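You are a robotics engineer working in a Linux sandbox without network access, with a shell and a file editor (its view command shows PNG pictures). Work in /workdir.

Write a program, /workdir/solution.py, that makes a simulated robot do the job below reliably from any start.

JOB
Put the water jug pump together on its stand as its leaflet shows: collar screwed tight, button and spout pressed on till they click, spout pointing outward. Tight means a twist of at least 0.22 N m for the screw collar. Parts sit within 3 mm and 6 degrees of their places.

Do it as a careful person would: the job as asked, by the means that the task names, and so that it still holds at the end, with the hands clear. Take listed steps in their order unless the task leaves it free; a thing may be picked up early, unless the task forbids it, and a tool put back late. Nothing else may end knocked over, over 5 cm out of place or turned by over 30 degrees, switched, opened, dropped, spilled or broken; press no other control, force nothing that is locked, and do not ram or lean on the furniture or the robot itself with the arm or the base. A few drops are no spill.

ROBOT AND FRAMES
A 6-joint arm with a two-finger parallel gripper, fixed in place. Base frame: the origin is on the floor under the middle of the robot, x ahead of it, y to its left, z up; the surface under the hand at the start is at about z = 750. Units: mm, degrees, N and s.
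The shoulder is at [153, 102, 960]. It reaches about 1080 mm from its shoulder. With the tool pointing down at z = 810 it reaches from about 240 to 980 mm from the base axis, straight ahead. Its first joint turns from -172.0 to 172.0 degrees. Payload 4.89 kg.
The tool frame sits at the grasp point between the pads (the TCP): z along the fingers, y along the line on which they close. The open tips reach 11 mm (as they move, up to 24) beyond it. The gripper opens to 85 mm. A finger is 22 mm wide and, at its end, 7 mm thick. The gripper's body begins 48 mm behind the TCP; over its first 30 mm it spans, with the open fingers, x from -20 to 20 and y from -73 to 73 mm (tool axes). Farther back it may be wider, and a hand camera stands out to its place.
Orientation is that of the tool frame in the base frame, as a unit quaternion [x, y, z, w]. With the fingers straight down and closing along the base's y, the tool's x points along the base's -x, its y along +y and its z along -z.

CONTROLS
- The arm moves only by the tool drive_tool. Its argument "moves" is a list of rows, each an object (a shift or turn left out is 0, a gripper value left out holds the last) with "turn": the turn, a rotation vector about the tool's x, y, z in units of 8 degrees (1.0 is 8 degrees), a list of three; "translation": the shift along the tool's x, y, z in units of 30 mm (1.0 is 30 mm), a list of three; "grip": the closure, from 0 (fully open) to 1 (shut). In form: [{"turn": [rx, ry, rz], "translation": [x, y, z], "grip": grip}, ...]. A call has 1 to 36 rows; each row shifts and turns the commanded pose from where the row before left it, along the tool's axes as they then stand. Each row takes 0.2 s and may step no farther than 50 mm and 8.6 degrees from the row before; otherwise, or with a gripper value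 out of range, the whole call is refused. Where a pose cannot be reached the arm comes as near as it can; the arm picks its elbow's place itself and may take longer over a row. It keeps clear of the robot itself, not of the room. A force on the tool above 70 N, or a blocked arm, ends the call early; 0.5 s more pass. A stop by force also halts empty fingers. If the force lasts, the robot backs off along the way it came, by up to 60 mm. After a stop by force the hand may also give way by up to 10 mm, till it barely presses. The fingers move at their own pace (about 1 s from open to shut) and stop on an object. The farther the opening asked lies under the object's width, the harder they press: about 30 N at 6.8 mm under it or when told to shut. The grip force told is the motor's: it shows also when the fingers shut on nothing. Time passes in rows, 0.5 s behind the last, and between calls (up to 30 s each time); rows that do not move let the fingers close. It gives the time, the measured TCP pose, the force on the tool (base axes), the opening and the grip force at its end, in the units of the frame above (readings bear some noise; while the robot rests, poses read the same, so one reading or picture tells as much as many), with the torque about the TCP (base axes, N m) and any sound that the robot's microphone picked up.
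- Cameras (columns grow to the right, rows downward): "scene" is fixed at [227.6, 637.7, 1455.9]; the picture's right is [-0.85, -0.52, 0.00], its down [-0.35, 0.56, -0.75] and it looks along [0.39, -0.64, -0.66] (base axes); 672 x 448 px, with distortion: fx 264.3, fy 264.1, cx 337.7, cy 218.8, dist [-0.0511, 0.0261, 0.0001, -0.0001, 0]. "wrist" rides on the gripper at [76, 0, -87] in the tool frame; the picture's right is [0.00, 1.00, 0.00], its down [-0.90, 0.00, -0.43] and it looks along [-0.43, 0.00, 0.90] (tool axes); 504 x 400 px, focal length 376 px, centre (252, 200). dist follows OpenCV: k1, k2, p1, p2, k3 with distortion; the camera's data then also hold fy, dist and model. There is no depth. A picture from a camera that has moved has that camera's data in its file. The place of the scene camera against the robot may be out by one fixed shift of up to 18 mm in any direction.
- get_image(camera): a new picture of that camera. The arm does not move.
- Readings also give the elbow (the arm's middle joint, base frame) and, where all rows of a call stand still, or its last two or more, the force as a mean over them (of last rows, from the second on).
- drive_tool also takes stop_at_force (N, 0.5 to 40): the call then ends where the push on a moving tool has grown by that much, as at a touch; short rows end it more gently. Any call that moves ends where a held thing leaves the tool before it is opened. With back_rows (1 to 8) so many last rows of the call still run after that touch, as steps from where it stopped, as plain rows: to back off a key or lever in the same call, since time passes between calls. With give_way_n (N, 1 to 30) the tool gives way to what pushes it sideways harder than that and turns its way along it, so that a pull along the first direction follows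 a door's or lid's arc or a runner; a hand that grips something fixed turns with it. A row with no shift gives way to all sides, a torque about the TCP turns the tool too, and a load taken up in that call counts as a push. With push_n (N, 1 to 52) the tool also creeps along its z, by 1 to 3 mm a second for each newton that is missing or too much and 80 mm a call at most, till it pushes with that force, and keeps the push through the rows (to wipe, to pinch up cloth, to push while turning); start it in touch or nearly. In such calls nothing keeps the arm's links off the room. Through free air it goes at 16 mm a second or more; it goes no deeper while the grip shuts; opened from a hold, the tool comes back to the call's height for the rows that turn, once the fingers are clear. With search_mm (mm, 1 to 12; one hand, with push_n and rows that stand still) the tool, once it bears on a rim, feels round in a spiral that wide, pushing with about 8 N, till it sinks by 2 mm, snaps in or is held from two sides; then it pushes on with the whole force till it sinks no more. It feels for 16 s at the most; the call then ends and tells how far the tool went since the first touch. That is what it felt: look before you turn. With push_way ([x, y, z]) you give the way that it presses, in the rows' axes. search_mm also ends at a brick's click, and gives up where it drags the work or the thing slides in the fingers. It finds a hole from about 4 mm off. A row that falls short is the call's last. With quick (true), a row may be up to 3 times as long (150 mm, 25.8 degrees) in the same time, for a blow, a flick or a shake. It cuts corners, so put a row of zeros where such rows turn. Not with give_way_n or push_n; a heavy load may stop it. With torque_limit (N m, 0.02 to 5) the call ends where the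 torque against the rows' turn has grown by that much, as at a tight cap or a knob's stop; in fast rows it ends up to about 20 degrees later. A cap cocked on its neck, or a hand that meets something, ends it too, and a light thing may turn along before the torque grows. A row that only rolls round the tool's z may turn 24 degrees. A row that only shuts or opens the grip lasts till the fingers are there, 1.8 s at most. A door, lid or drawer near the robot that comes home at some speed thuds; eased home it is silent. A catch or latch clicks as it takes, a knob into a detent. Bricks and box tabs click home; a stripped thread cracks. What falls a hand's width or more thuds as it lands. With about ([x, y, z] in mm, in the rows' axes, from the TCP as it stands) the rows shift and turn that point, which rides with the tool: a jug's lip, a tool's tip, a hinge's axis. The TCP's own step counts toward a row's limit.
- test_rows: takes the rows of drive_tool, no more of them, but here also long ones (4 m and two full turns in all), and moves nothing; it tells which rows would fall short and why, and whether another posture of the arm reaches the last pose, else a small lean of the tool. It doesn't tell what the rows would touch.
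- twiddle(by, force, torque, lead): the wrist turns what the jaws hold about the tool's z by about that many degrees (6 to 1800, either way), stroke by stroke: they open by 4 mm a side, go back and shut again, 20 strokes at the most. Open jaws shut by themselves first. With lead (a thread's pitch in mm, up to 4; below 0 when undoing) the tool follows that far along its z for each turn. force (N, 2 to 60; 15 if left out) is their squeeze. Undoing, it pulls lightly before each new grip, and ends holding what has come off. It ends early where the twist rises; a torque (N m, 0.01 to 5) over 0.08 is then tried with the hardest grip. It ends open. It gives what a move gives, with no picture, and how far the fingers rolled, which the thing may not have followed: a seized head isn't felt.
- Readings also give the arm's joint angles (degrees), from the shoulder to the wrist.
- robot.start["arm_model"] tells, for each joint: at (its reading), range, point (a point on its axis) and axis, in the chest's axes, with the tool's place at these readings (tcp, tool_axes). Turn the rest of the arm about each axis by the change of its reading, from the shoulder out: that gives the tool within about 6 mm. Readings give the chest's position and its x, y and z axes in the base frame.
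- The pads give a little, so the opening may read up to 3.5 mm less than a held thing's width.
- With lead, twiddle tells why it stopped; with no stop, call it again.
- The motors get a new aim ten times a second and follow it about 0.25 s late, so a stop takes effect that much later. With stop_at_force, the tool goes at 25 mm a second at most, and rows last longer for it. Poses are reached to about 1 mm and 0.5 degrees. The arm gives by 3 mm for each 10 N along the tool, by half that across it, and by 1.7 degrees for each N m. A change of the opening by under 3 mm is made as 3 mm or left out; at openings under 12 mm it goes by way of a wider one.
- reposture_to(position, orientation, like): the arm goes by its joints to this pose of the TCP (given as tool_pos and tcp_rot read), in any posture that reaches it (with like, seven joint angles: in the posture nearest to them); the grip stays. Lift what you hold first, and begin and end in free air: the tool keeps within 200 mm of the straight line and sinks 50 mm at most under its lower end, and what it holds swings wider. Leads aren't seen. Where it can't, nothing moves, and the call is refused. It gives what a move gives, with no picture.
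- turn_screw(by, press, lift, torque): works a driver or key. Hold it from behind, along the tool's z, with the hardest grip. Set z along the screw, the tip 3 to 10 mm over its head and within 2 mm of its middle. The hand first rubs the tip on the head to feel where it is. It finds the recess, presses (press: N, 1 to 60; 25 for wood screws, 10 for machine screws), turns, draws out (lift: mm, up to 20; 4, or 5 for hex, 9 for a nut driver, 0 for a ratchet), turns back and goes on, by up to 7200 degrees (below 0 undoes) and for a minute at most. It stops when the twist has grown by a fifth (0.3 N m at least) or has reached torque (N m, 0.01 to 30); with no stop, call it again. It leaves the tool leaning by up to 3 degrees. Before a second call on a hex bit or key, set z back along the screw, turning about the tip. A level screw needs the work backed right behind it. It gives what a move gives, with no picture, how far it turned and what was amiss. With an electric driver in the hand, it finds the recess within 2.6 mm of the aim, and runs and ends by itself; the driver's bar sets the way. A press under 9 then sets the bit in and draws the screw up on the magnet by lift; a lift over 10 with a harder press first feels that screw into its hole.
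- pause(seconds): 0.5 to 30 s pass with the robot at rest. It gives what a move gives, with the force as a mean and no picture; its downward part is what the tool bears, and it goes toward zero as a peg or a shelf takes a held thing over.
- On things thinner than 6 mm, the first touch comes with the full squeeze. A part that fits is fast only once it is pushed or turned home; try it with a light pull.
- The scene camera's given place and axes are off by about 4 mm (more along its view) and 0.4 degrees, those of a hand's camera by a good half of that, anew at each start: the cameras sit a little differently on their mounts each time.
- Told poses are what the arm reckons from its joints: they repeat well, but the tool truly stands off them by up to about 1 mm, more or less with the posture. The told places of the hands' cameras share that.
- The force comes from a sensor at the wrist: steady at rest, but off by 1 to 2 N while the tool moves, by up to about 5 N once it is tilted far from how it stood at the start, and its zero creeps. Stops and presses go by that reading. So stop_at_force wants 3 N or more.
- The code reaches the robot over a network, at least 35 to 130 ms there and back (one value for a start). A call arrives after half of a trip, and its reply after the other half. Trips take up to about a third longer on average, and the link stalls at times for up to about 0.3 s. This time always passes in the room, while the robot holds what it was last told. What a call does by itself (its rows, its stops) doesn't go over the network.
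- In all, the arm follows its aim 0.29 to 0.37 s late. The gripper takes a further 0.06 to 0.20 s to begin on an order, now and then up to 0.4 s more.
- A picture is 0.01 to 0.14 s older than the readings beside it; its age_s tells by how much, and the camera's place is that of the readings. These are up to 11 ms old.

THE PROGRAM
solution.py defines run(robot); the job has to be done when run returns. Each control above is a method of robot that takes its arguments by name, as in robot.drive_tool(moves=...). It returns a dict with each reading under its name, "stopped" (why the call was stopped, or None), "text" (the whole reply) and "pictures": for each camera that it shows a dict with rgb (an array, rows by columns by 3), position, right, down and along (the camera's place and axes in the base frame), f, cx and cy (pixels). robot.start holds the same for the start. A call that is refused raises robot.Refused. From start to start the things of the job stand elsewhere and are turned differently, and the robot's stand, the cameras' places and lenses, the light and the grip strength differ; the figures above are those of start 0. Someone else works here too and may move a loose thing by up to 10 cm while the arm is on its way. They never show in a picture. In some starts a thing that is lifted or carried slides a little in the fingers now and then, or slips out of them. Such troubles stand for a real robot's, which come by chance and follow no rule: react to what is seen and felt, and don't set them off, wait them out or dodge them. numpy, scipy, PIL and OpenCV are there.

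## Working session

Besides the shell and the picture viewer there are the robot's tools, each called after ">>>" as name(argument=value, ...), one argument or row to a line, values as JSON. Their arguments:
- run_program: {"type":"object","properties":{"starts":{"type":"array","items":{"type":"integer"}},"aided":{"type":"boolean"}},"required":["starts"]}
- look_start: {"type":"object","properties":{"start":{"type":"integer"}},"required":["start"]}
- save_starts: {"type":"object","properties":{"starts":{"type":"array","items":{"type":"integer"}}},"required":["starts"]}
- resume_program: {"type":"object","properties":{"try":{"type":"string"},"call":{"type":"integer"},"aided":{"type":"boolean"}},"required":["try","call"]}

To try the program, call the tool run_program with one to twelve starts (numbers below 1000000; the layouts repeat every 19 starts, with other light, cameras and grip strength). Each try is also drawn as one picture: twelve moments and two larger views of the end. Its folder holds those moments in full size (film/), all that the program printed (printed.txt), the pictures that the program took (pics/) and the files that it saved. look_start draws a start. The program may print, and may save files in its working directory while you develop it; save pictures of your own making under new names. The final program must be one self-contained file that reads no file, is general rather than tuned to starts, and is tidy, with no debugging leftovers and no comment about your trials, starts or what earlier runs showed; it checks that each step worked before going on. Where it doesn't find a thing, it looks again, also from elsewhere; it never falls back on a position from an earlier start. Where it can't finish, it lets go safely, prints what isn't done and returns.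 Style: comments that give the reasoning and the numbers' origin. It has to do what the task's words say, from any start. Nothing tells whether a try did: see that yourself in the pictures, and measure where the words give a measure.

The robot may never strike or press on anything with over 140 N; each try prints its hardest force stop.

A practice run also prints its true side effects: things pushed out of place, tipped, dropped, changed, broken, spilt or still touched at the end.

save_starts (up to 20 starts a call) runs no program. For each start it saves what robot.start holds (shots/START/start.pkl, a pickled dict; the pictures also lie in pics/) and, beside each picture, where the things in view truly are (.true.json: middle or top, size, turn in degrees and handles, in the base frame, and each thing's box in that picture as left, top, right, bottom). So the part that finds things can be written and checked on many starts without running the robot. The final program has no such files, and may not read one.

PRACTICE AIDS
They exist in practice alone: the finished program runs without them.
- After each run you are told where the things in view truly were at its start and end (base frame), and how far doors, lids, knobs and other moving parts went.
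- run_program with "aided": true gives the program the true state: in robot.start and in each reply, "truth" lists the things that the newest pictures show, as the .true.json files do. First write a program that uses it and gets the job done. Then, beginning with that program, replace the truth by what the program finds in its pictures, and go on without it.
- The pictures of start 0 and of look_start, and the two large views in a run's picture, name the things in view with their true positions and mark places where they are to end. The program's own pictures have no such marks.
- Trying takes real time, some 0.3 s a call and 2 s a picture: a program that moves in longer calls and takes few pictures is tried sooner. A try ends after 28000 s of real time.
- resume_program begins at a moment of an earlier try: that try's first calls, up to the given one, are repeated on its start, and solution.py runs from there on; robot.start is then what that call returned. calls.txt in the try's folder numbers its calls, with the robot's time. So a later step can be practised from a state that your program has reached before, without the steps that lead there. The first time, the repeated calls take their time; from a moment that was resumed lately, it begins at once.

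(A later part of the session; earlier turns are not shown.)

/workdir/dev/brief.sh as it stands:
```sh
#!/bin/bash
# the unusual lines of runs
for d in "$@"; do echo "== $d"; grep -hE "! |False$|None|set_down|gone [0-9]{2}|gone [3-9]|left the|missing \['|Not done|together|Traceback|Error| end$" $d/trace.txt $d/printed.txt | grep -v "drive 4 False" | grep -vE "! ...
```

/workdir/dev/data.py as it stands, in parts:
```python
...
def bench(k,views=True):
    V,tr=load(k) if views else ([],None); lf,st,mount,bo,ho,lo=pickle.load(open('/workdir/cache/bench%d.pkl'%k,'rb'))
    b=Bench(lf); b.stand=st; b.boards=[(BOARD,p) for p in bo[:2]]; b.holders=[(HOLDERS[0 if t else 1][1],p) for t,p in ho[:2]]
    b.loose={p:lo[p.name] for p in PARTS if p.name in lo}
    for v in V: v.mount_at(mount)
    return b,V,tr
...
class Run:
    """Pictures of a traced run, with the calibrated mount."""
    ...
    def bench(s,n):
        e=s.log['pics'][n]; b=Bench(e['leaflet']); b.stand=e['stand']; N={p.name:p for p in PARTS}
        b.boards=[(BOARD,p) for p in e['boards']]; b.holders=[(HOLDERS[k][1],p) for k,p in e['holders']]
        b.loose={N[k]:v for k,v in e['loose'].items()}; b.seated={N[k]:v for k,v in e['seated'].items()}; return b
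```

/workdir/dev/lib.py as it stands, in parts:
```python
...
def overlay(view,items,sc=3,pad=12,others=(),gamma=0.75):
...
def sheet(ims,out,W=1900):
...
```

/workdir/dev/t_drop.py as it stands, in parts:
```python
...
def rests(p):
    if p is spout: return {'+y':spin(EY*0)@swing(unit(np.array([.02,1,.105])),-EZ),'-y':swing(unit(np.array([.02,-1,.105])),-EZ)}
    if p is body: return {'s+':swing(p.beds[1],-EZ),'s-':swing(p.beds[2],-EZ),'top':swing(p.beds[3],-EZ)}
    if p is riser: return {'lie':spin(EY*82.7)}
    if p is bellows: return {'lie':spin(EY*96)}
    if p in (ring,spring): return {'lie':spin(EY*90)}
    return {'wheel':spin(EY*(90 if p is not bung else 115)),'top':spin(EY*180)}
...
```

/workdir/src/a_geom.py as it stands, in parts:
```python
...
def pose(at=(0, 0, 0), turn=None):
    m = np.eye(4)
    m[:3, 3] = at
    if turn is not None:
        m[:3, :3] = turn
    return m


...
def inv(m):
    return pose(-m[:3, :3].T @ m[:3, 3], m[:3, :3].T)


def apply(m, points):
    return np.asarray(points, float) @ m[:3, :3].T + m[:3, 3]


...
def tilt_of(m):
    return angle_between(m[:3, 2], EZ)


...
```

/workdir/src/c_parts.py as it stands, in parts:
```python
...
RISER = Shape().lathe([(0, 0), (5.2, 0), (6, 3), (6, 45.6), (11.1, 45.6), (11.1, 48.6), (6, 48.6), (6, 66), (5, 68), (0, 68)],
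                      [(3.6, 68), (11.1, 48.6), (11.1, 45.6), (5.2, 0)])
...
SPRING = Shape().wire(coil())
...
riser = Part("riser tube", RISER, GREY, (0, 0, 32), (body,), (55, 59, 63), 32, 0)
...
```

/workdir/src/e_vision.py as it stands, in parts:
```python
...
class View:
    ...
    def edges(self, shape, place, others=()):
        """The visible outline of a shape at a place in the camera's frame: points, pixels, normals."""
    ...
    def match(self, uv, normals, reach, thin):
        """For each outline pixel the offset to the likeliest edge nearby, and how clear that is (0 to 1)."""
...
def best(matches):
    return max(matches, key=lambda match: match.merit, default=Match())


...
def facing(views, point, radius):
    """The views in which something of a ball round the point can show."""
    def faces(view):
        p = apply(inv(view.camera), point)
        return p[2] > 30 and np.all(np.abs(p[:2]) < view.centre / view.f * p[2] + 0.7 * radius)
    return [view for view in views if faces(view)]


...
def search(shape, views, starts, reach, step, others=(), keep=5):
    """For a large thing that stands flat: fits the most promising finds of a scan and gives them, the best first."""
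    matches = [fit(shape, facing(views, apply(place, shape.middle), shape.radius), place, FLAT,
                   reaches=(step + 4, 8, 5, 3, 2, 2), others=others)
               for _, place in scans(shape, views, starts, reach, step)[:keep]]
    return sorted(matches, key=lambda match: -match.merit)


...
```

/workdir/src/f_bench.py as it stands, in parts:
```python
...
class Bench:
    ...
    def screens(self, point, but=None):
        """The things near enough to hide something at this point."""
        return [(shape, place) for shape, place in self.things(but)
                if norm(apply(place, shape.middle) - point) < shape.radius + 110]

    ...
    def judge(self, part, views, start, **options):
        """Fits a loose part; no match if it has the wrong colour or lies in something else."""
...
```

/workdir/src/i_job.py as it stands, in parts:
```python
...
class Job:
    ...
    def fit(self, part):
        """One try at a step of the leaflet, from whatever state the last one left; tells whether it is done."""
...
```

>>> run_program(
  starts=[72,77,85,86,87,88,89,90,91,92,93,94],
  aided=true,
)

```text
start 72: the program ran to its end; ended at 768 s after 413 calls; force stops 0; side effects: none; picture: runs/034_start72/film.png
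truly, at the start (base frame, mm): pump stand middle [702.0, 122.0, 790.0], turned -98.0 degrees; neck bung middle [811.0, 492.0, 758.0], turned 49.0 degrees; pump body middle [531.0, 311.0, 781.0], turned 145.0 degrees; riser tube middle [733.0, 563.0, 784.0], turned 142.0 degrees; valve ring middle [629.0, 540.0, 757.0], turned -17.0 degrees; pump spring middle [664.0, 404.0, 790.0], turned 47.0 degrees; pump bellows middle [617.0, -60.0, 790.0], turned 36.0 degrees; screw collar middle [842.0, -134.0, 760.0], turned -91.0 degrees; press button middle [621.0, -170.0, 767.0], turned 85.0 degrees; pump spout middle [698.0, -133.0, 808.0], turned -90.0 degrees; spout board middle [644.0, -99.0, 764.0], turned -90.0 degrees; pump leaflet middle [923.0, 151.0, 883.0], turned -90.0 degrees
truly, at the end (base frame, mm): pump stand middle [702.0, 122.0, 790.0], turned -98.0 degrees; pump body middle [701.0, 116.0, 821.0], turned -96.0 degrees; pump bellows middle [703.0, 137.0, 876.0], turned 48.0 degrees; screw collar middle [703.0, 137.0, 847.0], turned 129.0 degrees; press button middle [703.0, 137.0, 908.0], turned 114.0 degrees; pump spout middle [692.0, 40.0, 866.0], turned -97.0 degrees; pump leaflet middle [923.0, 151.0, 883.0], turned -90.0 degrees; spout board middle [644.0, -99.0, 764.0], turned -90.0 degrees; pump parts board middle [665.0, 365.0, 770.0], turned -90.0 degrees
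Trying again: the pump bellows slipped out of the fingers
The pump is together.

start 77: the program ran to its end; ended at 772 s after 442 calls; force stops 0; side effects: none; picture: runs/034_start77/film.png
truly, at the start (base frame, mm): pump stand middle [686.0, 79.0, 790.0], turned -98.0 degrees; neck bung middle [527.0, 85.0, 758.0], turned 107.0 degrees; pump body middle [650.0, 383.0, 786.0], turned 101.0 degrees; riser tube middle [555.0, 217.0, 784.0], turned 100.0 degrees; valve ring middle [497.0, 236.0, 757.0], turned 24.0 degrees; pump spring middle [895.0, 406.0, 782.0], turned 128.0 degrees; pump bellows middle [483.0, -38.0, 782.0], turned 11.0 degrees; screw collar middle [651.0, -294.0, 764.0], turned 93.0 degrees; press button middle [891.0, -312.0, 759.0], turned -65.0 degrees; pump spout middle [712.0, -207.0, 808.0], turned -93.0 degrees; pump parts board middle [665.0, 315.0, 770.0], turned -90.0 degrees
truly, at the end (base frame, mm): pump stand middle [686.0, 79.0, 790.0], turned -98.0 degrees; pump body middle [685.0, 73.0, 821.0], turned -96.0 degrees; pump bellows middle [688.0, 94.0, 876.0], turned 28.0 degrees; screw collar middle [688.0, 93.0, 847.0], turned -2.0 degrees; press button middle [688.0, 94.0, 908.0], turned -33.0 degrees; pump spout middle [677.0, -3.0, 866.0], turned -97.0 degrees; pump leaflet middle [893.0, 68.0, 883.0], turned -90.0 degrees; pump parts board middle [665.0, 315.0, 770.0], turned -90.0 degrees; spout board middle [659.0, -170.0, 764.0], turned -93.0 degrees
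The pump is together.

start 85: the program ran to its end; ended at 997 s after 584 calls; force stops 0; side effects: none; picture: runs/034_start85/film.png
truly, at the start (base frame, mm): pump stand middle [778.0, -16.0, 790.0], turned -99.0 degrees; neck bung middle [939.0, 424.0, 758.0], turned 114.0 degrees; pump body middle [580.0, 246.0, 778.0], turned -114.0 degrees; riser tube middle [644.0, -6.0, 784.0], turned 39.0 degrees; valve ring middle [872.0, 244.0, 762.0], turned 78.0 degrees; pump spring middle [569.0, 96.0, 782.0], turned -178.0 degrees; pump bellows middle [909.0, -255.0, 772.0], turned -92.0 degrees; screw collar middle [527.0, -184.0, 760.0], turned 169.0 degrees; press button middle [701.0, -272.0, 767.0], turned 10.0 degrees; pump spout middle [810.0, -298.0, 808.0], turned -91.0 degrees; pump parts board middle [765.0, 215.0, 770.0], turned -90.0 degrees
truly, at the end (base frame, mm): pump stand middle [778.0, -16.0, 790.0], turned -99.0 degrees; pump body middle [778.0, -23.0, 821.0], turned -99.0 degrees; pump bellows middle [781.0, -3.0, 876.0], turned -73.0 degrees; screw collar middle [781.0, -2.0, 847.0], turned 15.0 degrees; press button middle [781.0, -3.0, 908.0], turned -133.0 degrees; pump spout middle [765.0, -98.0, 866.0], turned -100.0 degrees; pump parts board middle [765.0, 215.0, 770.0], turned -90.0 degrees; pump leaflet middle [1022.0, -43.0, 883.0], turned -87.0 degrees; spout board middle [756.0, -263.0, 764.0], turned -91.0 degrees
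Trying again: the riser tube slipped out of the fingers
Trying again: the pump bellows is no longer where it was
Trying again: the press button slipped out of the fingers
The pump is together.

start 86: the program ran to its end; ended at 899 s after 497 calls; force stops 0; side effects: none; picture: runs/034_start86/film.png
truly, at the start (base frame, mm): pump stand middle [552.0, 544.0, 790.0], turned -45.0 degrees; neck bung middle [317.0, 908.0, 758.0], turned 145.0 degrees; pump body middle [375.0, 605.0, 786.0], turned 135.0 degrees; riser tube middle [457.0, 942.0, 784.0], turned -26.0 degrees; valve ring middle [363.0, 781.0, 765.0], turned -2.0 degrees; pump spring middle [664.0, 476.0, 782.0], turned 125.0 degrees; pump bellows middle [554.0, 249.0, 782.0], turned 150.0 degrees; screw collar middle [659.0, 278.0, 768.0], turned 69.0 degrees; press button middle [749.0, 228.0, 767.0], turned 109.0 degrees; pump spout middle [792.0, 368.0, 808.0], turned -45.0 degrees; pump parts board middle [389.0, 693.0, 770.0], turned -45.0 degrees
truly, at the end (base frame, mm): pump stand middle [552.0, 545.0, 790.0], turned -45.0 degrees; pump body middle [556.0, 540.0, 821.0], turned -44.0 degrees; pump bellows middle [542.0, 555.0, 876.0], turned -180.0 degrees; screw collar middle [541.0, 555.0, 847.0], turned -131.0 degrees; press button middle [542.0, 555.0, 908.0], turned -158.0 degrees; pump spout middle [610.0, 487.0, 866.0], turned -45.0 degrees; pump leaflet middle [704.0, 715.0, 883.0], turned -42.0 degrees; pump parts board middle [389.0, 693.0, 770.0], turned -45.0 degrees
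The pump is together.

start 87: the program ran to its end; ended at 264 s after 150 calls; force stops 0; side effects: none; picture: runs/034_start87/film.png
truly, at the start (base frame, mm): pump stand middle [646.0, -25.0, 790.0], turned -97.0 degrees; neck bung middle [631.0, 379.0, 758.0], turned 140.0 degrees; pump body middle [474.0, 29.0, 778.0], turned -145.0 degrees; riser tube middle [546.0, 207.0, 792.0], turned 146.0 degrees; valve ring middle [778.0, 268.0, 757.0], turned -103.0 degrees; pump spring middle [660.0, 216.0, 790.0], turned -165.0 degrees; pump bellows middle [631.0, -203.0, 790.0], turned 160.0 degrees; screw collar middle [524.0, -194.0, 765.0], turned -55.0 degrees; press button middle [545.0, -465.0, 759.0], turned -152.0 degrees; pump spout middle [696.0, -297.0, 808.0], turned -92.0 degrees; spout board middle [642.0, -261.0, 764.0], turned -92.0 degrees
truly, at the end (base frame, mm): pump stand middle [646.0, -25.0, 790.0], turned -97.0 degrees; neck bung middle [648.0, -10.0, 815.0], turned 64.0 degrees; pump body middle [645.0, -31.0, 822.0], turned -97.0 degrees; riser tube middle [546.0, 207.0, 792.0], turned 146.0 degrees; valve ring middle [778.0, 268.0, 757.0], turned -103.0 degrees; pump spring middle [660.0, 216.0, 790.0], turned -165.0 degrees; pump bellows middle [631.0, -203.0, 790.0], turned 160.0 degrees; screw collar middle [524.0, -194.0, 765.0], turned -55.0 degrees; press button middle [545.0, -465.0, 759.0], turned -152.0 degrees; pump spout middle [696.0, -297.0, 808.0], turned -92.0 degrees; pump leaflet middle [878.0, -22.0, 883.0], turned -90.0 degrees; pump parts board middle [606.0, 205.0, 770.0], turned -89.0 degrees; spout board middle [642.0, -261.0, 764.0], turned -92.0 degrees
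Trying again: the riser tube was hemmed in
Trying again: the riser tube was hemmed in
Trying again: the riser tube was hemmed in
Trying again: the riser tube was hemmed in
Trying again: the riser tube was hemmed in
Trying again: the riser tube was hemmed in
Trying again: the riser tube was hemmed in
Trying again: the riser tube was hemmed in
Trying again: the riser tube was hemmed in
Trying again: the riser tube was hemmed in
Not done: riser tube, valve ring, pump spring, pump bellows, screw collar, press button, pump spout

start 88: the program ran to its end; ended at 844 s after 503 calls; force stops 0; side effects: none; picture: runs/034_start88/film.png
truly, at the start (base frame, mm): pump stand middle [625.0, -5.0, 790.0], turned -90.0 degrees; neck bung middle [626.0, 328.0, 763.0], turned 72.0 degrees; pump body middle [445.0, -102.0, 778.0], turned 133.0 degrees; riser tube middle [626.0, 400.0, 784.0], turned 10.0 degrees; valve ring middle [733.0, 40.0, 757.0], turned 3.0 degrees; pump spring middle [474.0, 49.0, 782.0], turned 61.0 degrees; pump bellows middle [612.0, -166.0, 790.0], turned 102.0 degrees; screw collar middle [448.0, -233.0, 760.0], turned -1.0 degrees; press button middle [530.0, -346.0, 767.0], turned 128.0 degrees; pump spout middle [679.0, -291.0, 808.0], turned -91.0 degrees; pump parts board middle [615.0, 215.0, 770.0], turned -90.0 degrees
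truly, at the end (base frame, mm): pump stand middle [625.0, -5.0, 790.0], turned -90.0 degrees; pump body middle [625.0, -11.0, 821.0], turned -90.0 degrees; pump bellows middle [625.0, 9.0, 876.0], turned 116.0 degrees; screw collar middle [625.0, 9.0, 847.0], turned -159.0 degrees; press button middle [625.0, 9.0, 908.0], turned 172.0 degrees; pump spout middle [625.0, -88.0, 866.0], turned -90.0 degrees; pump parts board middle [615.0, 215.0, 770.0], turned -90.0 degrees; pump leaflet middle [870.0, -10.0, 883.0], turned -88.0 degrees
The pump is together.

start 89: the program ran to its end; ended at 791 s after 472 calls; force stops 0; side effects: none; picture: runs/034_start89/film.png
truly, at the start (base frame, mm): pump stand middle [613.0, 83.0, 790.0], turned -84.0 degrees; neck bung middle [499.0, 400.0, 764.0], turned 93.0 degrees; pump body middle [557.0, 257.0, 786.0], turned -6.0 degrees; riser tube middle [577.0, 493.0, 784.0], turned -96.0 degrees; valve ring middle [404.0, 232.0, 757.0], turned -40.0 degrees; pump spring middle [715.0, 496.0, 782.0], turned -104.0 degrees; pump bellows middle [632.0, -323.0, 782.0], turned 56.0 degrees; screw collar middle [585.0, -73.0, 768.0], turned -163.0 degrees; press button middle [479.0, -193.0, 759.0], turned -89.0 degrees; pump spout middle [670.0, -199.0, 808.0], turned -90.0 degrees; pump leaflet middle [866.0, 104.0, 883.0], turned -93.0 degrees; pump parts board middle [604.0, 307.0, 770.0], turned -91.0 degrees; spout board middle [615.0, -165.0, 764.0], turned -90.0 degrees
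truly, at the end (base frame, mm): pump stand middle [613.0, 83.0, 790.0], turned -84.0 degrees; pump body middle [614.0, 77.0, 821.0], turned -83.0 degrees; pump bellows middle [612.0, 97.0, 876.0], turned 100.0 degrees; screw collar middle [611.0, 98.0, 847.0], turned 28.0 degrees; press button middle [612.0, 97.0, 908.0], turned -89.0 degrees; pump spout middle [623.0, 1.0, 866.0], turned -84.0 degrees; pump parts board middle [604.0, 307.0, 770.0], turned -91.0 degrees; pump leaflet middle [866.0, 104.0, 883.0], turned -93.0 degrees; spout board middle [615.0, -165.0, 764.0], turned -90.0 degrees
Trying again: the valve ring slipped out of the fingers
Trying again: the pump spring slipped out of the fingers
The pump is together.

start 90: the program ran to its end; ended at 715 s after 401 calls; force stops 0; side effects: none; picture: runs/034_start90/film.png
truly, at the start (base frame, mm): pump stand middle [652.0, 84.0, 790.0], turned -96.0 degrees; neck bung middle [683.0, 526.0, 758.0], turned 90.0 degrees; pump body middle [568.0, 265.0, 786.0], turned 96.0 degrees; riser tube middle [438.0, 277.0, 784.0], turned 75.0 degrees; valve ring middle [780.0, 329.0, 757.0], turned 76.0 degrees; pump spring middle [497.0, 162.0, 782.0], turned -57.0 degrees; pump bellows middle [531.0, -226.0, 790.0], turned -80.0 degrees; screw collar middle [419.0, -186.0, 760.0], turned 152.0 degrees; press button middle [458.0, -87.0, 759.0], turned -167.0 degrees; pump spout middle [670.0, -199.0, 808.0], turned -90.0 degrees; pump parts board middle [615.0, 315.0, 770.0], turned -90.0 degrees
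truly, at the end (base frame, mm): pump stand middle [652.0, 84.0, 790.0], turned -96.0 degrees; pump body middle [652.0, 79.0, 821.0], turned -95.0 degrees; pump bellows middle [654.0, 100.0, 876.0], turned -50.0 degrees; screw collar middle [653.0, 99.0, 847.0], turned -2.0 degrees; press button middle [654.0, 100.0, 908.0], turned -136.0 degrees; pump spout middle [644.0, 3.0, 866.0], turned -96.0 degrees; pump leaflet middle [876.0, 87.0, 883.0], turned -91.0 degrees; pump parts board middle [615.0, 315.0, 770.0], turned -90.0 degrees; spout board middle [615.0, -165.0, 764.0], turned -90.0 degrees
The pump is together.

start 91: the program ran to its end; ended at 756 s after 423 calls; force stops 0; side effects: none; picture: runs/034_start91/film.png
truly, at the start (base frame, mm): pump stand middle [702.0, 122.0, 790.0], turned -98.0 degrees; neck bung middle [812.0, 491.0, 758.0], turned 49.0 degrees; pump body middle [531.0, 311.0, 781.0], turned 145.0 degrees; riser tube middle [733.0, 563.0, 784.0], turned 142.0 degrees; valve ring middle [629.0, 540.0, 757.0], turned -17.0 degrees; pump spring middle [664.0, 404.0, 790.0], turned 47.0 degrees; pump bellows middle [617.0, -60.0, 790.0], turned 36.0 degrees; screw collar middle [842.0, -135.0, 760.0], turned -91.0 degrees; press button middle [621.0, -170.0, 767.0], turned 85.0 degrees; pump spout middle [698.0, -134.0, 808.0], turned -90.0 degrees; spout board middle [644.0, -99.0, 764.0], turned -90.0 degrees; pump leaflet middle [923.0, 151.0, 883.0], turned -90.0 degrees; pump parts board middle [665.0, 365.0, 770.0], turned -90.0 degrees
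truly, at the end (base frame, mm): pump stand middle [702.0, 122.0, 790.0], turned -98.0 degrees; pump body middle [701.0, 117.0, 821.0], turned -97.0 degrees; pump bellows middle [704.0, 138.0, 876.0], turned 49.0 degrees; screw collar middle [704.0, 137.0, 847.0], turned 129.0 degrees; press button middle [704.0, 138.0, 908.0], turned 116.0 degrees; pump spout middle [692.0, 41.0, 866.0], turned -98.0 degrees; pump leaflet middle [923.0, 151.0, 883.0], turned -90.0 degrees; spout board middle [644.0, -99.0, 764.0], turned -90.0 degrees; pump parts board middle [665.0, 365.0, 770.0], turned -90.0 degrees
Trying again: the riser tube slipped out of the fingers
The pump is together.

start 92: the program ran to its end; ended at 781 s after 448 calls; force stops 0; side effects: none; picture: runs/034_start92/film.png
truly, at the start (base frame, mm): pump stand middle [629.0, -81.0, 790.0], turned -92.0 degrees; neck bung middle [461.0, 75.0, 758.0], turned 88.0 degrees; pump body middle [469.0, -49.0, 778.0], turned 23.0 degrees; riser tube middle [702.0, 50.0, 792.0], turned -141.0 degrees; valve ring middle [613.0, 333.0, 757.0], turned -54.0 degrees; pump spring middle [712.0, 228.0, 790.0], turned 136.0 degrees; pump bellows middle [673.0, -506.0, 782.0], turned -142.0 degrees; screw collar middle [491.0, -224.0, 764.0], turned -129.0 degrees; press button middle [693.0, -256.0, 767.0], turned 69.0 degrees; pump spout middle [670.0, -349.0, 808.0], turned -90.0 degrees
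truly, at the end (base frame, mm): pump stand middle [629.0, -81.0, 790.0], turned -92.0 degrees; pump body middle [629.0, -87.0, 821.0], turned -93.0 degrees; pump bellows middle [630.0, -66.0, 876.0], turned -113.0 degrees; screw collar middle [630.0, -66.0, 847.0], turned 25.0 degrees; press button middle [630.0, -66.0, 908.0], turned 98.0 degrees; pump spout middle [625.0, -163.0, 866.0], turned -93.0 degrees; pump leaflet middle [848.0, -69.0, 883.0], turned -92.0 degrees; pump parts board middle [624.0, 142.0, 770.0], turned -86.0 degrees
Trying again: the pump body is no longer where it was
The pump is together.

start 93: the program ran to its end; ended at 802 s after 444 calls; force stops 0; side effects: none; picture: runs/034_start93/film.png
truly, at the start (base frame, mm): pump stand middle [725.0, -5.0, 790.0], turned -90.0 degrees; neck bung middle [757.0, 180.0, 766.0], turned 14.0 degrees; pump body middle [602.0, 318.0, 783.0], turned -139.0 degrees; riser tube middle [788.0, 291.0, 792.0], turned -143.0 degrees; valve ring middle [737.0, 343.0, 757.0], turned 35.0 degrees; pump spring middle [565.0, 151.0, 782.0], turned 68.0 degrees; pump bellows middle [676.0, -358.0, 790.0], turned 2.0 degrees; screw collar middle [665.0, -178.0, 765.0], turned -21.0 degrees; press button middle [555.0, -334.0, 759.0], turned 145.0 degrees; pump spout middle [783.0, -325.0, 808.0], turned -90.0 degrees; spout board middle [727.0, -291.0, 764.0], turned -90.0 degrees
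truly, at the end (base frame, mm): pump stand middle [725.0, -5.0, 790.0], turned -90.0 degrees; pump body middle [725.0, -12.0, 821.0], turned -91.0 degrees; pump bellows middle [726.0, 8.0, 876.0], turned 31.0 degrees; screw collar middle [725.0, 9.0, 847.0], turned -133.0 degrees; press button middle [726.0, 8.0, 908.0], turned -171.0 degrees; pump spout middle [723.0, -88.0, 866.0], turned -92.0 degrees; pump parts board middle [715.0, 215.0, 770.0], turned -90.0 degrees; pump leaflet middle [965.0, -22.0, 883.0], turned -91.0 degrees
The pump is together.

start 94: the program ran to its end; ended at 1003 s after 587 calls; force stops 0; side effects: none; picture: runs/034_start94/film.png
truly, at the start (base frame, mm): pump stand middle [606.0, 75.0, 790.0], turned -92.0 degrees; neck bung middle [741.0, 451.0, 758.0], turned 156.0 degrees; pump body middle [669.0, 328.0, 786.0], turned -5.0 degrees; riser tube middle [366.0, 259.0, 784.0], turned 101.0 degrees; valve ring middle [525.0, 223.0, 761.0], turned 98.0 degrees; pump spring middle [729.0, 147.0, 782.0], turned 75.0 degrees; pump bellows middle [757.0, -66.0, 782.0], turned 107.0 degrees; screw collar middle [607.0, -211.0, 768.0], turned -65.0 degrees; press button middle [467.0, -330.0, 759.0], turned 38.0 degrees; pump spout middle [670.0, -199.0, 808.0], turned -90.0 degrees; pump leaflet middle [867.0, 73.0, 883.0], turned -89.0 degrees; spout board middle [615.0, -165.0, 764.0], turned -90.0 degrees; pump parts board middle [629.0, 309.0, 770.0], turned -87.0 degrees
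truly, at the end (base frame, mm): pump stand middle [606.0, 75.0, 790.0], turned -92.0 degrees; pump body middle [606.0, 69.0, 821.0], turned -91.0 degrees; pump bellows middle [607.0, 90.0, 876.0], turned -41.0 degrees; screw collar middle [607.0, 90.0, 847.0], turned 124.0 degrees; press button middle [607.0, 90.0, 908.0], turned 91.0 degrees; pump spout middle [604.0, -7.0, 866.0], turned -92.0 degrees; pump leaflet middle [867.0, 73.0, 883.0], turned -89.0 degrees; pump parts board middle [629.0, 309.0, 770.0], turned -87.0 degrees; spout board middle [615.0, -165.0, 764.0], turned -90.0 degrees
Trying again: the leaflet is not in sight
Trying again: the pump bellows slipped out of the fingers
Trying again: the pump bellows slipped out of the fingers
The pump is together.
```

```bash
cd /workdir; grep -A12 "> fit riser" runs/034_start87/trace.txt | cut -c1-170 | head -24; head -8 runs/034_start94/trace.txt; N=30 dev/brief.sh runs/034_start8[5689] runs/034_start94
```

```text
 103  33   50 > fit riser tube
 108  35   51   locate riser tube [679.  220.6 760.1] t23.7 y180 ERR [119.7  10.6  -0.8] tilt 24/0
 108  35   51   > drag riser tube
 108  35   51   drag riser tube 
 108  35   51   ! take riser tube Trouble('the riser tube was hemmed in')
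 108  35   51 ! fit riser tube Trouble('the riser tube was hemmed in')
 108  35   51 > fit riser tube
 113  37   52   locate riser tube [678.2 220.3 759.8] t22.8 y-180 ERR [119.3  10.4  -0.9] tilt 23/0
 113  37   52   > drag riser tube
 113  37   52   drag riser tube 
 113  37   52   ! take riser tube Trouble('the riser tube was hemmed in')
 113  37   52 ! fit riser tube Trouble('the riser tube was hemmed in')
 113  37   52 > fit riser tube
 117  39   52   locate riser tube [678.8 221.3 759.6] t24.1 y180 ERR [119.3  10.9  -1.3] tilt 24/0
 117  39   53   > drag riser tube
 117  39   53   drag riser tube 
 117  39   53   ! take riser tube Trouble('the riser tube was hemmed in')
 117  39   53 ! fit riser tube Trouble('the riser tube was hemmed in')
 117  39   53 > fit riser tube
 121  41   53   locate riser tube [678.5 220.3 760.3] t23.4 y180 ERR [119.3  10.3  -0.5] tilt 23/0
 121  41   54   > drag riser tube
 121  41   54   drag riser tube 
 121  41   54   ! take riser tube Trouble('the riser tube was hemmed in')
 121  41   54 ! fit riser tube Trouble('the riser tube was hemmed in')
   0   0    0 > explore 
  22  10    6   ! find_leaflet  Trouble('the leaflet is not in sight')
  22  10    6 ! explore  Trouble('the leaflet is not in sight')
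  22  10    6 > explore 
  28  13    8   find_leaflet  [860.7  67.  750. ] t0.0 y-90
  49  23    8   survey  10
  59  27   53   find pump spring 0.43 [728.2 147.  752.5] t0.8 y104
  59  27   54 explore  stand [606.   90.1 750. ] t0.0 y-92 mount [-4.2  0.6 -3.3] boards 2 missing []
== runs/034_start85
 123  38   44   drive  False tcp [644.   -6.  946.6] F [-0.3, -0.7, -0.7] T [0.11, -0.06, -0.01] gap 3.6/0.2 stopped in row 3: the held thing left the tool; the commande 
 125  38   44 ! fit riser tube Trouble('the riser tube slipped out of the fingers')
 251  68   54   set_down  
 251  68   54 fit pump bellows False
 265  71   55 ! fit pump bellows Trouble('the pump bellows is no longer where it was')
 289  75   59   set_down  
 289  75   59 fit pump bellows False
 442 101   69   drive  False tcp [ 741.8 -180.8  934.6] F [-0.4, -1.3, -0.6] T [0.19, -0.07, 0.0] gap 41.2/0.1 stopped in row 7: the held thing left the tool; the command
 444 101   69 ! fit press button Trouble('the press button slipped out of the fingers')
 473 107   72   set_down  
 473 107   72 fit press button False
 498 111   74   set_down  
 498 111   74 fit press button False
 584 129   80 end
The pump is together.
== runs/034_start86
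 410  94   64   set_down  
 410  94   64 fit pump spout False
 464 107   70 fit pump spout False
 491 114   74 fit pump spout False
 497 116   75 end
The pump is together.
== runs/034_start88
 187  56   48   line_up pump spring False False
 194  58   49   line_up pump spring False False
 266  62   52   set_down  
 266  62   52 fit pump spring False
 503 106   65 end
The pump is together.
== runs/034_start89
 153  44   49   drive  False tcp [471.9 205.2 867.7] F [-1.0, -0.1, 0.2] T [0.04, -0.14, -0.01] gap 13.9/0.0 stopped in row 4: the held thing left the tool; the commande 
 155  44   49 ! fit valve ring Trouble('the valve ring slipped out of the fingers')
 213  58   52   drive  False tcp [707.8 347.  859.2] F [-0.5, 0.1, 0.1] T [0.02, -0.05, 0.0] gap 19.2/0.0 stopped in row 6: the held thing left the tool; the commande []
 215  58   52 ! fit pump spring Trouble('the pump spring slipped out of the fingers')
 472 104   68 end
The pump is together.
== runs/034_start94
  22  10    6   ! find_leaflet  Trouble('the leaflet is not in sight')
  22  10    6 ! explore  Trouble('the leaflet is not in sight')
 235  70   73   drive  False tcp [752.1 -61.7 826.1] F [0.1, -0.1, 1.2] T [0.09, -0.03, -0.01] gap 31.2/0.0 stopped in row 4: the held thing left the tool; the commande [
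 237  70   73 ! fit pump bellows Trouble('the pump bellows slipped out of the fingers')
 331  80   81   set_down  
 331  80   81 fit pump bellows False
 364  88   87   drive  False tcp [473.5 226.  910.3] F [0.8, 1.3, 1.5] T [-0.07, 0.06, 0.02] gap 31.2/0.0 stopped in row 8: the held thing left the tool; the commande []
 366  88   87 ! fit pump bellows Trouble('the pump bellows slipped out of the fingers')
 565 123   97   line_up pump spout False False
 587 127   98 end
The pump is together.
```

```bash
cd /workdir && head -8 runs/034_start87/trace.txt | cut -c1-170; cat > /tmp/v.py <<'E'
exec(open('/workdir/dev/data.py').read())
R=Run('034_start87')
b=R.bench(36); print({p.name:(v[:3,3].round(),round(tilt_of(v))) for p,v in b.loose.items()})
print({p.name:(v[:3,3].round(),round(tilt_of(v))) for p,v in R.bench(21).loose.items()})
print([p[:3,3] for _,p in b.holders],[p[:3,3] for _,p in b.boards])
V=[R(34),R(35)]; P=b.loose[riser]
m=b.judge(riser,V,P); print(m.share,m.count,[ (round(fit(RISER,[v],m.place,(.1,)*6,reaches=(2,),others=b.screens(P[:3,3],riser)).share,2)) for v in V])
ims=[v.rgb[::-1,::-1,::-1] for v in V]+[overlay(v,[(RISER,m.place)]+[(SPRING,b.loose[spring])]*(spring in b.loose)) for v in V]
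sheet(ims,'pics/a.png',1600)
E
python3 /tmp/v.py
```

```text
   0   0    0 > explore 
   6   3    2   find_leaflet  [874.9 -25.7 750. ] t0.0 y-91
  27  13    3   survey  10
  37  17   32   find pump spring 0.37 [659.9 209.2 760.3] t5.0 y-179
  37  17   40 explore  stand [648.2 -10.7 750. ] t0.0 y-98 mount [-2.   0.9  1.3] boards 2 missing []
  37  17   40 > fit neck bung
  44  19   40   locate neck bung [630.8 379.  749.7] t0.5 y0 ERR [-0.2  0.1 -0.3] tilt 0/0
  52  20   41   take neck bung gap 52.5 force 27 slant 0 pose [22.  0.  0.  4.]
{'screw collar': (array([ 525., -194.,  756.]), 8), 'press button': (array([ 543., -465.,  753.]), 2), 'valve ring': (array([778., 266., 752.]), 1), 'pump spout': (array([ 696., -263.,  767.]), 3), 'pump bellows': (array([ 630., -203.,  760.]), 1), 'pump spring': (array([660., 209., 760.]), 5), 'riser tube': (array([679., 221., 760.]), 24)}
{'pump body': (array([491.,  40., 753.]), 1), 'screw collar': (array([ 525., -194.,  756.]), 8), 'press button': (array([ 543., -465.,  753.]), 2), 'valve ring': (array([778., 266., 752.]), 1), 'pump spout': (array([ 696., -263.,  767.]), 3), 'pump bellows': (array([ 630., -203.,  760.]), 1), 'pump spring': (array([660., 209., 760.]), 5), 'riser tube': (array([641., 209., 821.]), 158)}
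[array([ 696.53, -263.54,  750.07]), array([656.04, 258.99, 749.95])] [array([ 640.57, -262.36,  750.08]), array([606.01, 203.7 , 749.97])]
0.6626328608404485 132 [0.69, 0.64]
```

View /workdir/pics/a.png

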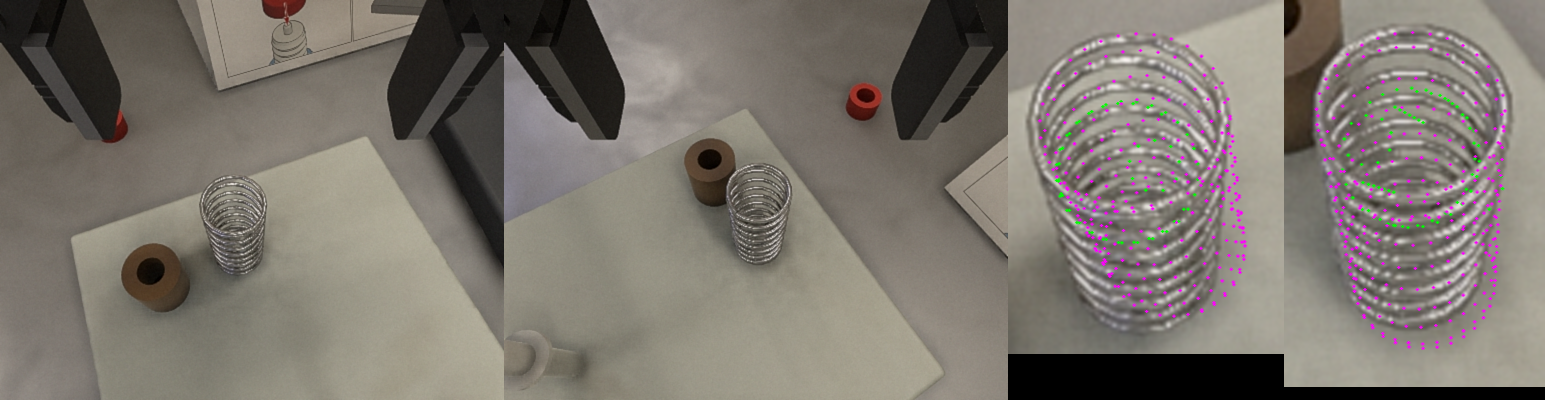

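```bash
cd /workdir && cat > /tmp/v.py <<'E'
exec(open('/workdir/dev/data.py').read())
import re
def clutter(shape,views,place,others=()):
    vals=[]
    for view in views:
        _,uv,n=view.edges(shape,inv(view.camera)@place,others)
        if len(uv)>=8:
            for s in (-5,5): vals.append(view.match(uv+s*n,n,1,False)[1])
    return np.concatenate(vals).mean() if vals else 0
for d in sorted(glob.glob('runs/03[34]*')):
    R=Run(d.split('/')[1]); tr=open(d+'/trace.txt').read()
    ns=int(re.search(r'\d+ +(\d+) +\d+ +survey',tr)[1]); SV=[R(n) for n in range(ns-9,ns+1)]
    out=d[5:]
    for p in (riser,spout,bellows):
        m=re.search(r'\d+ +(\d+) +\d+ +locate '+p.name,tr)
        if not m: continue
        n=int(m[1]); P=R.bench(n+1).loose[p]; V=[R(n-1),R(n)]
        for VV in (facing(SV,P[:3,3],40),V):
            f=fit(p.shape,VV,P); out+=' | %.2f %.2f'%(f.share,clutter(p.shape,VV,f.place))
    # false: riser on spring
    b=R.bench(ns+6)
    if spring in b.loose:
        S=b.loose[spring]; sets=[facing(SV,S[:3,3],40)]
        m=re.search(r'\d+ +(\d+) +\d+ +locate pump spring',tr)
        if m: sets.append([R(int(m[1])-1),R(int(m[1]))])
        for VV in sets:
            f=best(fit(RISER,VV,pose(apply(S,SPRING.middle),r)@pose(-RISER.middle)) for r in riser.rests[:25]); out+='  F %.2f %.2f'%(f.share,clutter(RISER,VV,f.place))
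    print(out,flush=True)
E
OMP_NUM_THREADS=1 python3 /tmp/v.py
```

```text
033_start64 | 0.53 0.21 | 0.60 0.28 | 0.54 0.23 | 0.67 0.23 | 0.45 0.37 | 0.58 0.33
033_start65 | 0.71 0.34 | 0.68 0.34 | 0.74 0.23 | 0.70 0.26 | 0.59 0.51 | 0.65 0.41  F 0.53 0.67  F 0.53 0.67
033_start72 | 0.67 0.28 | 0.73 0.28 | 0.57 0.49 | 0.57 0.37
033_start76 | 0.72 0.26 | 0.68 0.30 | 0.71 0.22 | 0.74 0.32 | 0.56 0.42 | 0.57 0.39  F 0.48 0.54  F 0.56 0.66
033_start77 | 0.63 0.33 | 0.65 0.29 | 0.67 0.26 | 0.66 0.21 | 0.61 0.48 | 0.63 0.38  F 0.64 0.67  F 0.55 0.62
033_start78 | 0.68 0.28 | 0.73 0.31 | 0.70 0.24 | 0.70 0.29 | 0.56 0.44 | 0.60 0.37  F 0.47 0.62  F 0.57 0.67
033_start79 | 0.76 0.28 | 0.79 0.30 | 0.72 0.25 | 0.68 0.29 | 0.61 0.47 | 0.63 0.41  F 0.57 0.66  F 0.58 0.73
033_start80 | 0.49 0.30 | 0.61 0.31 | 0.64 0.25 | 0.60 0.33 | 0.55 0.43 | 0.63 0.40  F 0.50 0.55  F 0.54 0.65
033_start81 | 0.74 0.33 | 0.62 0.32 | 0.74 0.23 | 0.72 0.25 | 0.59 0.47 | 0.64 0.42  F 0.55 0.68  F 0.54 0.64
033_start82 | 0.69 0.27 | 0.75 0.26 | 0.73 0.23 | 0.76 0.22 | 0.59 0.44 | 0.63 0.38  F 0.58 0.63  F 0.48 0.53
033_start83 | 0.66 0.25 | 0.64 0.27 | 0.70 0.28 | 0.73 0.27 | 0.58 0.43 | 0.62 0.37
033_start84 | 0.70 0.30 | 0.71 0.34 | 0.72 0.21 | 0.75 0.37 | 0.58 0.52 | 0.62 0.43  F 0.55 0.60  F 0.56 0.73
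034_start72 | 0.67 0.30 | 0.72 0.31 | 0.63 0.28 | 0.65 0.21 | 0.55 0.47 | 0.59 0.36  F 0.50 0.55  F 0.49 0.66
034_start77 | 0.66 0.32 | 0.67 0.27 | 0.68 0.26 | 0.64 0.18 | 0.64 0.48 | 0.64 0.38  F 0.61 0.70  F 0.56 0.64
034_start85 | 0.75 0.31 | 0.65 0.22 | 0.66 0.25 | 0.70 0.24 | 0.61 0.44 | 0.60 0.36  F 0.51 0.57  F 0.58 0.71
034_start86 | 0.65 0.24 | 0.75 0.24 | 0.64 0.23 | 0.71 0.22 | 0.64 0.45 | 0.61 0.38  F 0.43 0.43  F 0.51 0.68
034_start87 | 0.46 0.57 | 0.66 0.78  F 0.49 0.56
034_start88 | 0.68 0.27 | 0.64 0.24 | 0.69 0.19 | 0.60 0.21 | 0.53 0.41 | 0.60 0.40  F 0.51 0.57  F 0.59 0.71
034_start89 | 0.67 0.27 | 0.68 0.30 | 0.69 0.29 | 0.73 0.34 | 0.65 0.52 | 0.64 0.45  F 0.47 0.54  F 0.54 0.64
034_start90 | 0.69 0.31 | 0.65 0.29 | 0.69 0.25 | 0.70 0.27 | 0.56 0.45 | 0.59 0.38  F 0.54 0.55  F 0.38 0.49
034_start91 | 0.70 0.30 | 0.71 0.28 | 0.66 0.26 | 0.73 0.27 | 0.56 0.46 | 0.60 0.39  F 0.47 0.53  F 0.54 0.65
034_start92 | 0.68 0.38 | 0.69 0.33 | 0.72 0.26 | 0.70 0.28 | 0.71 0.60 | 0.66 0.47  F 0.51 0.64  F 0.58 0.68
034_start93 | 0.57 0.26 | 0.57 0.29 | 0.63 0.21 | 0.66 0.26 | 0.50 0.41 | 0.56 0.34  F 0.49 0.55  F 0.50 0.63
034_start94 | 0.75 0.26 | 0.57 0.25 | 0.66 0.24 | 0.54 0.23 | 0.61 0.43 | 0.68 0.26  F 0.51 0.59  F 0.50 0.61
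```

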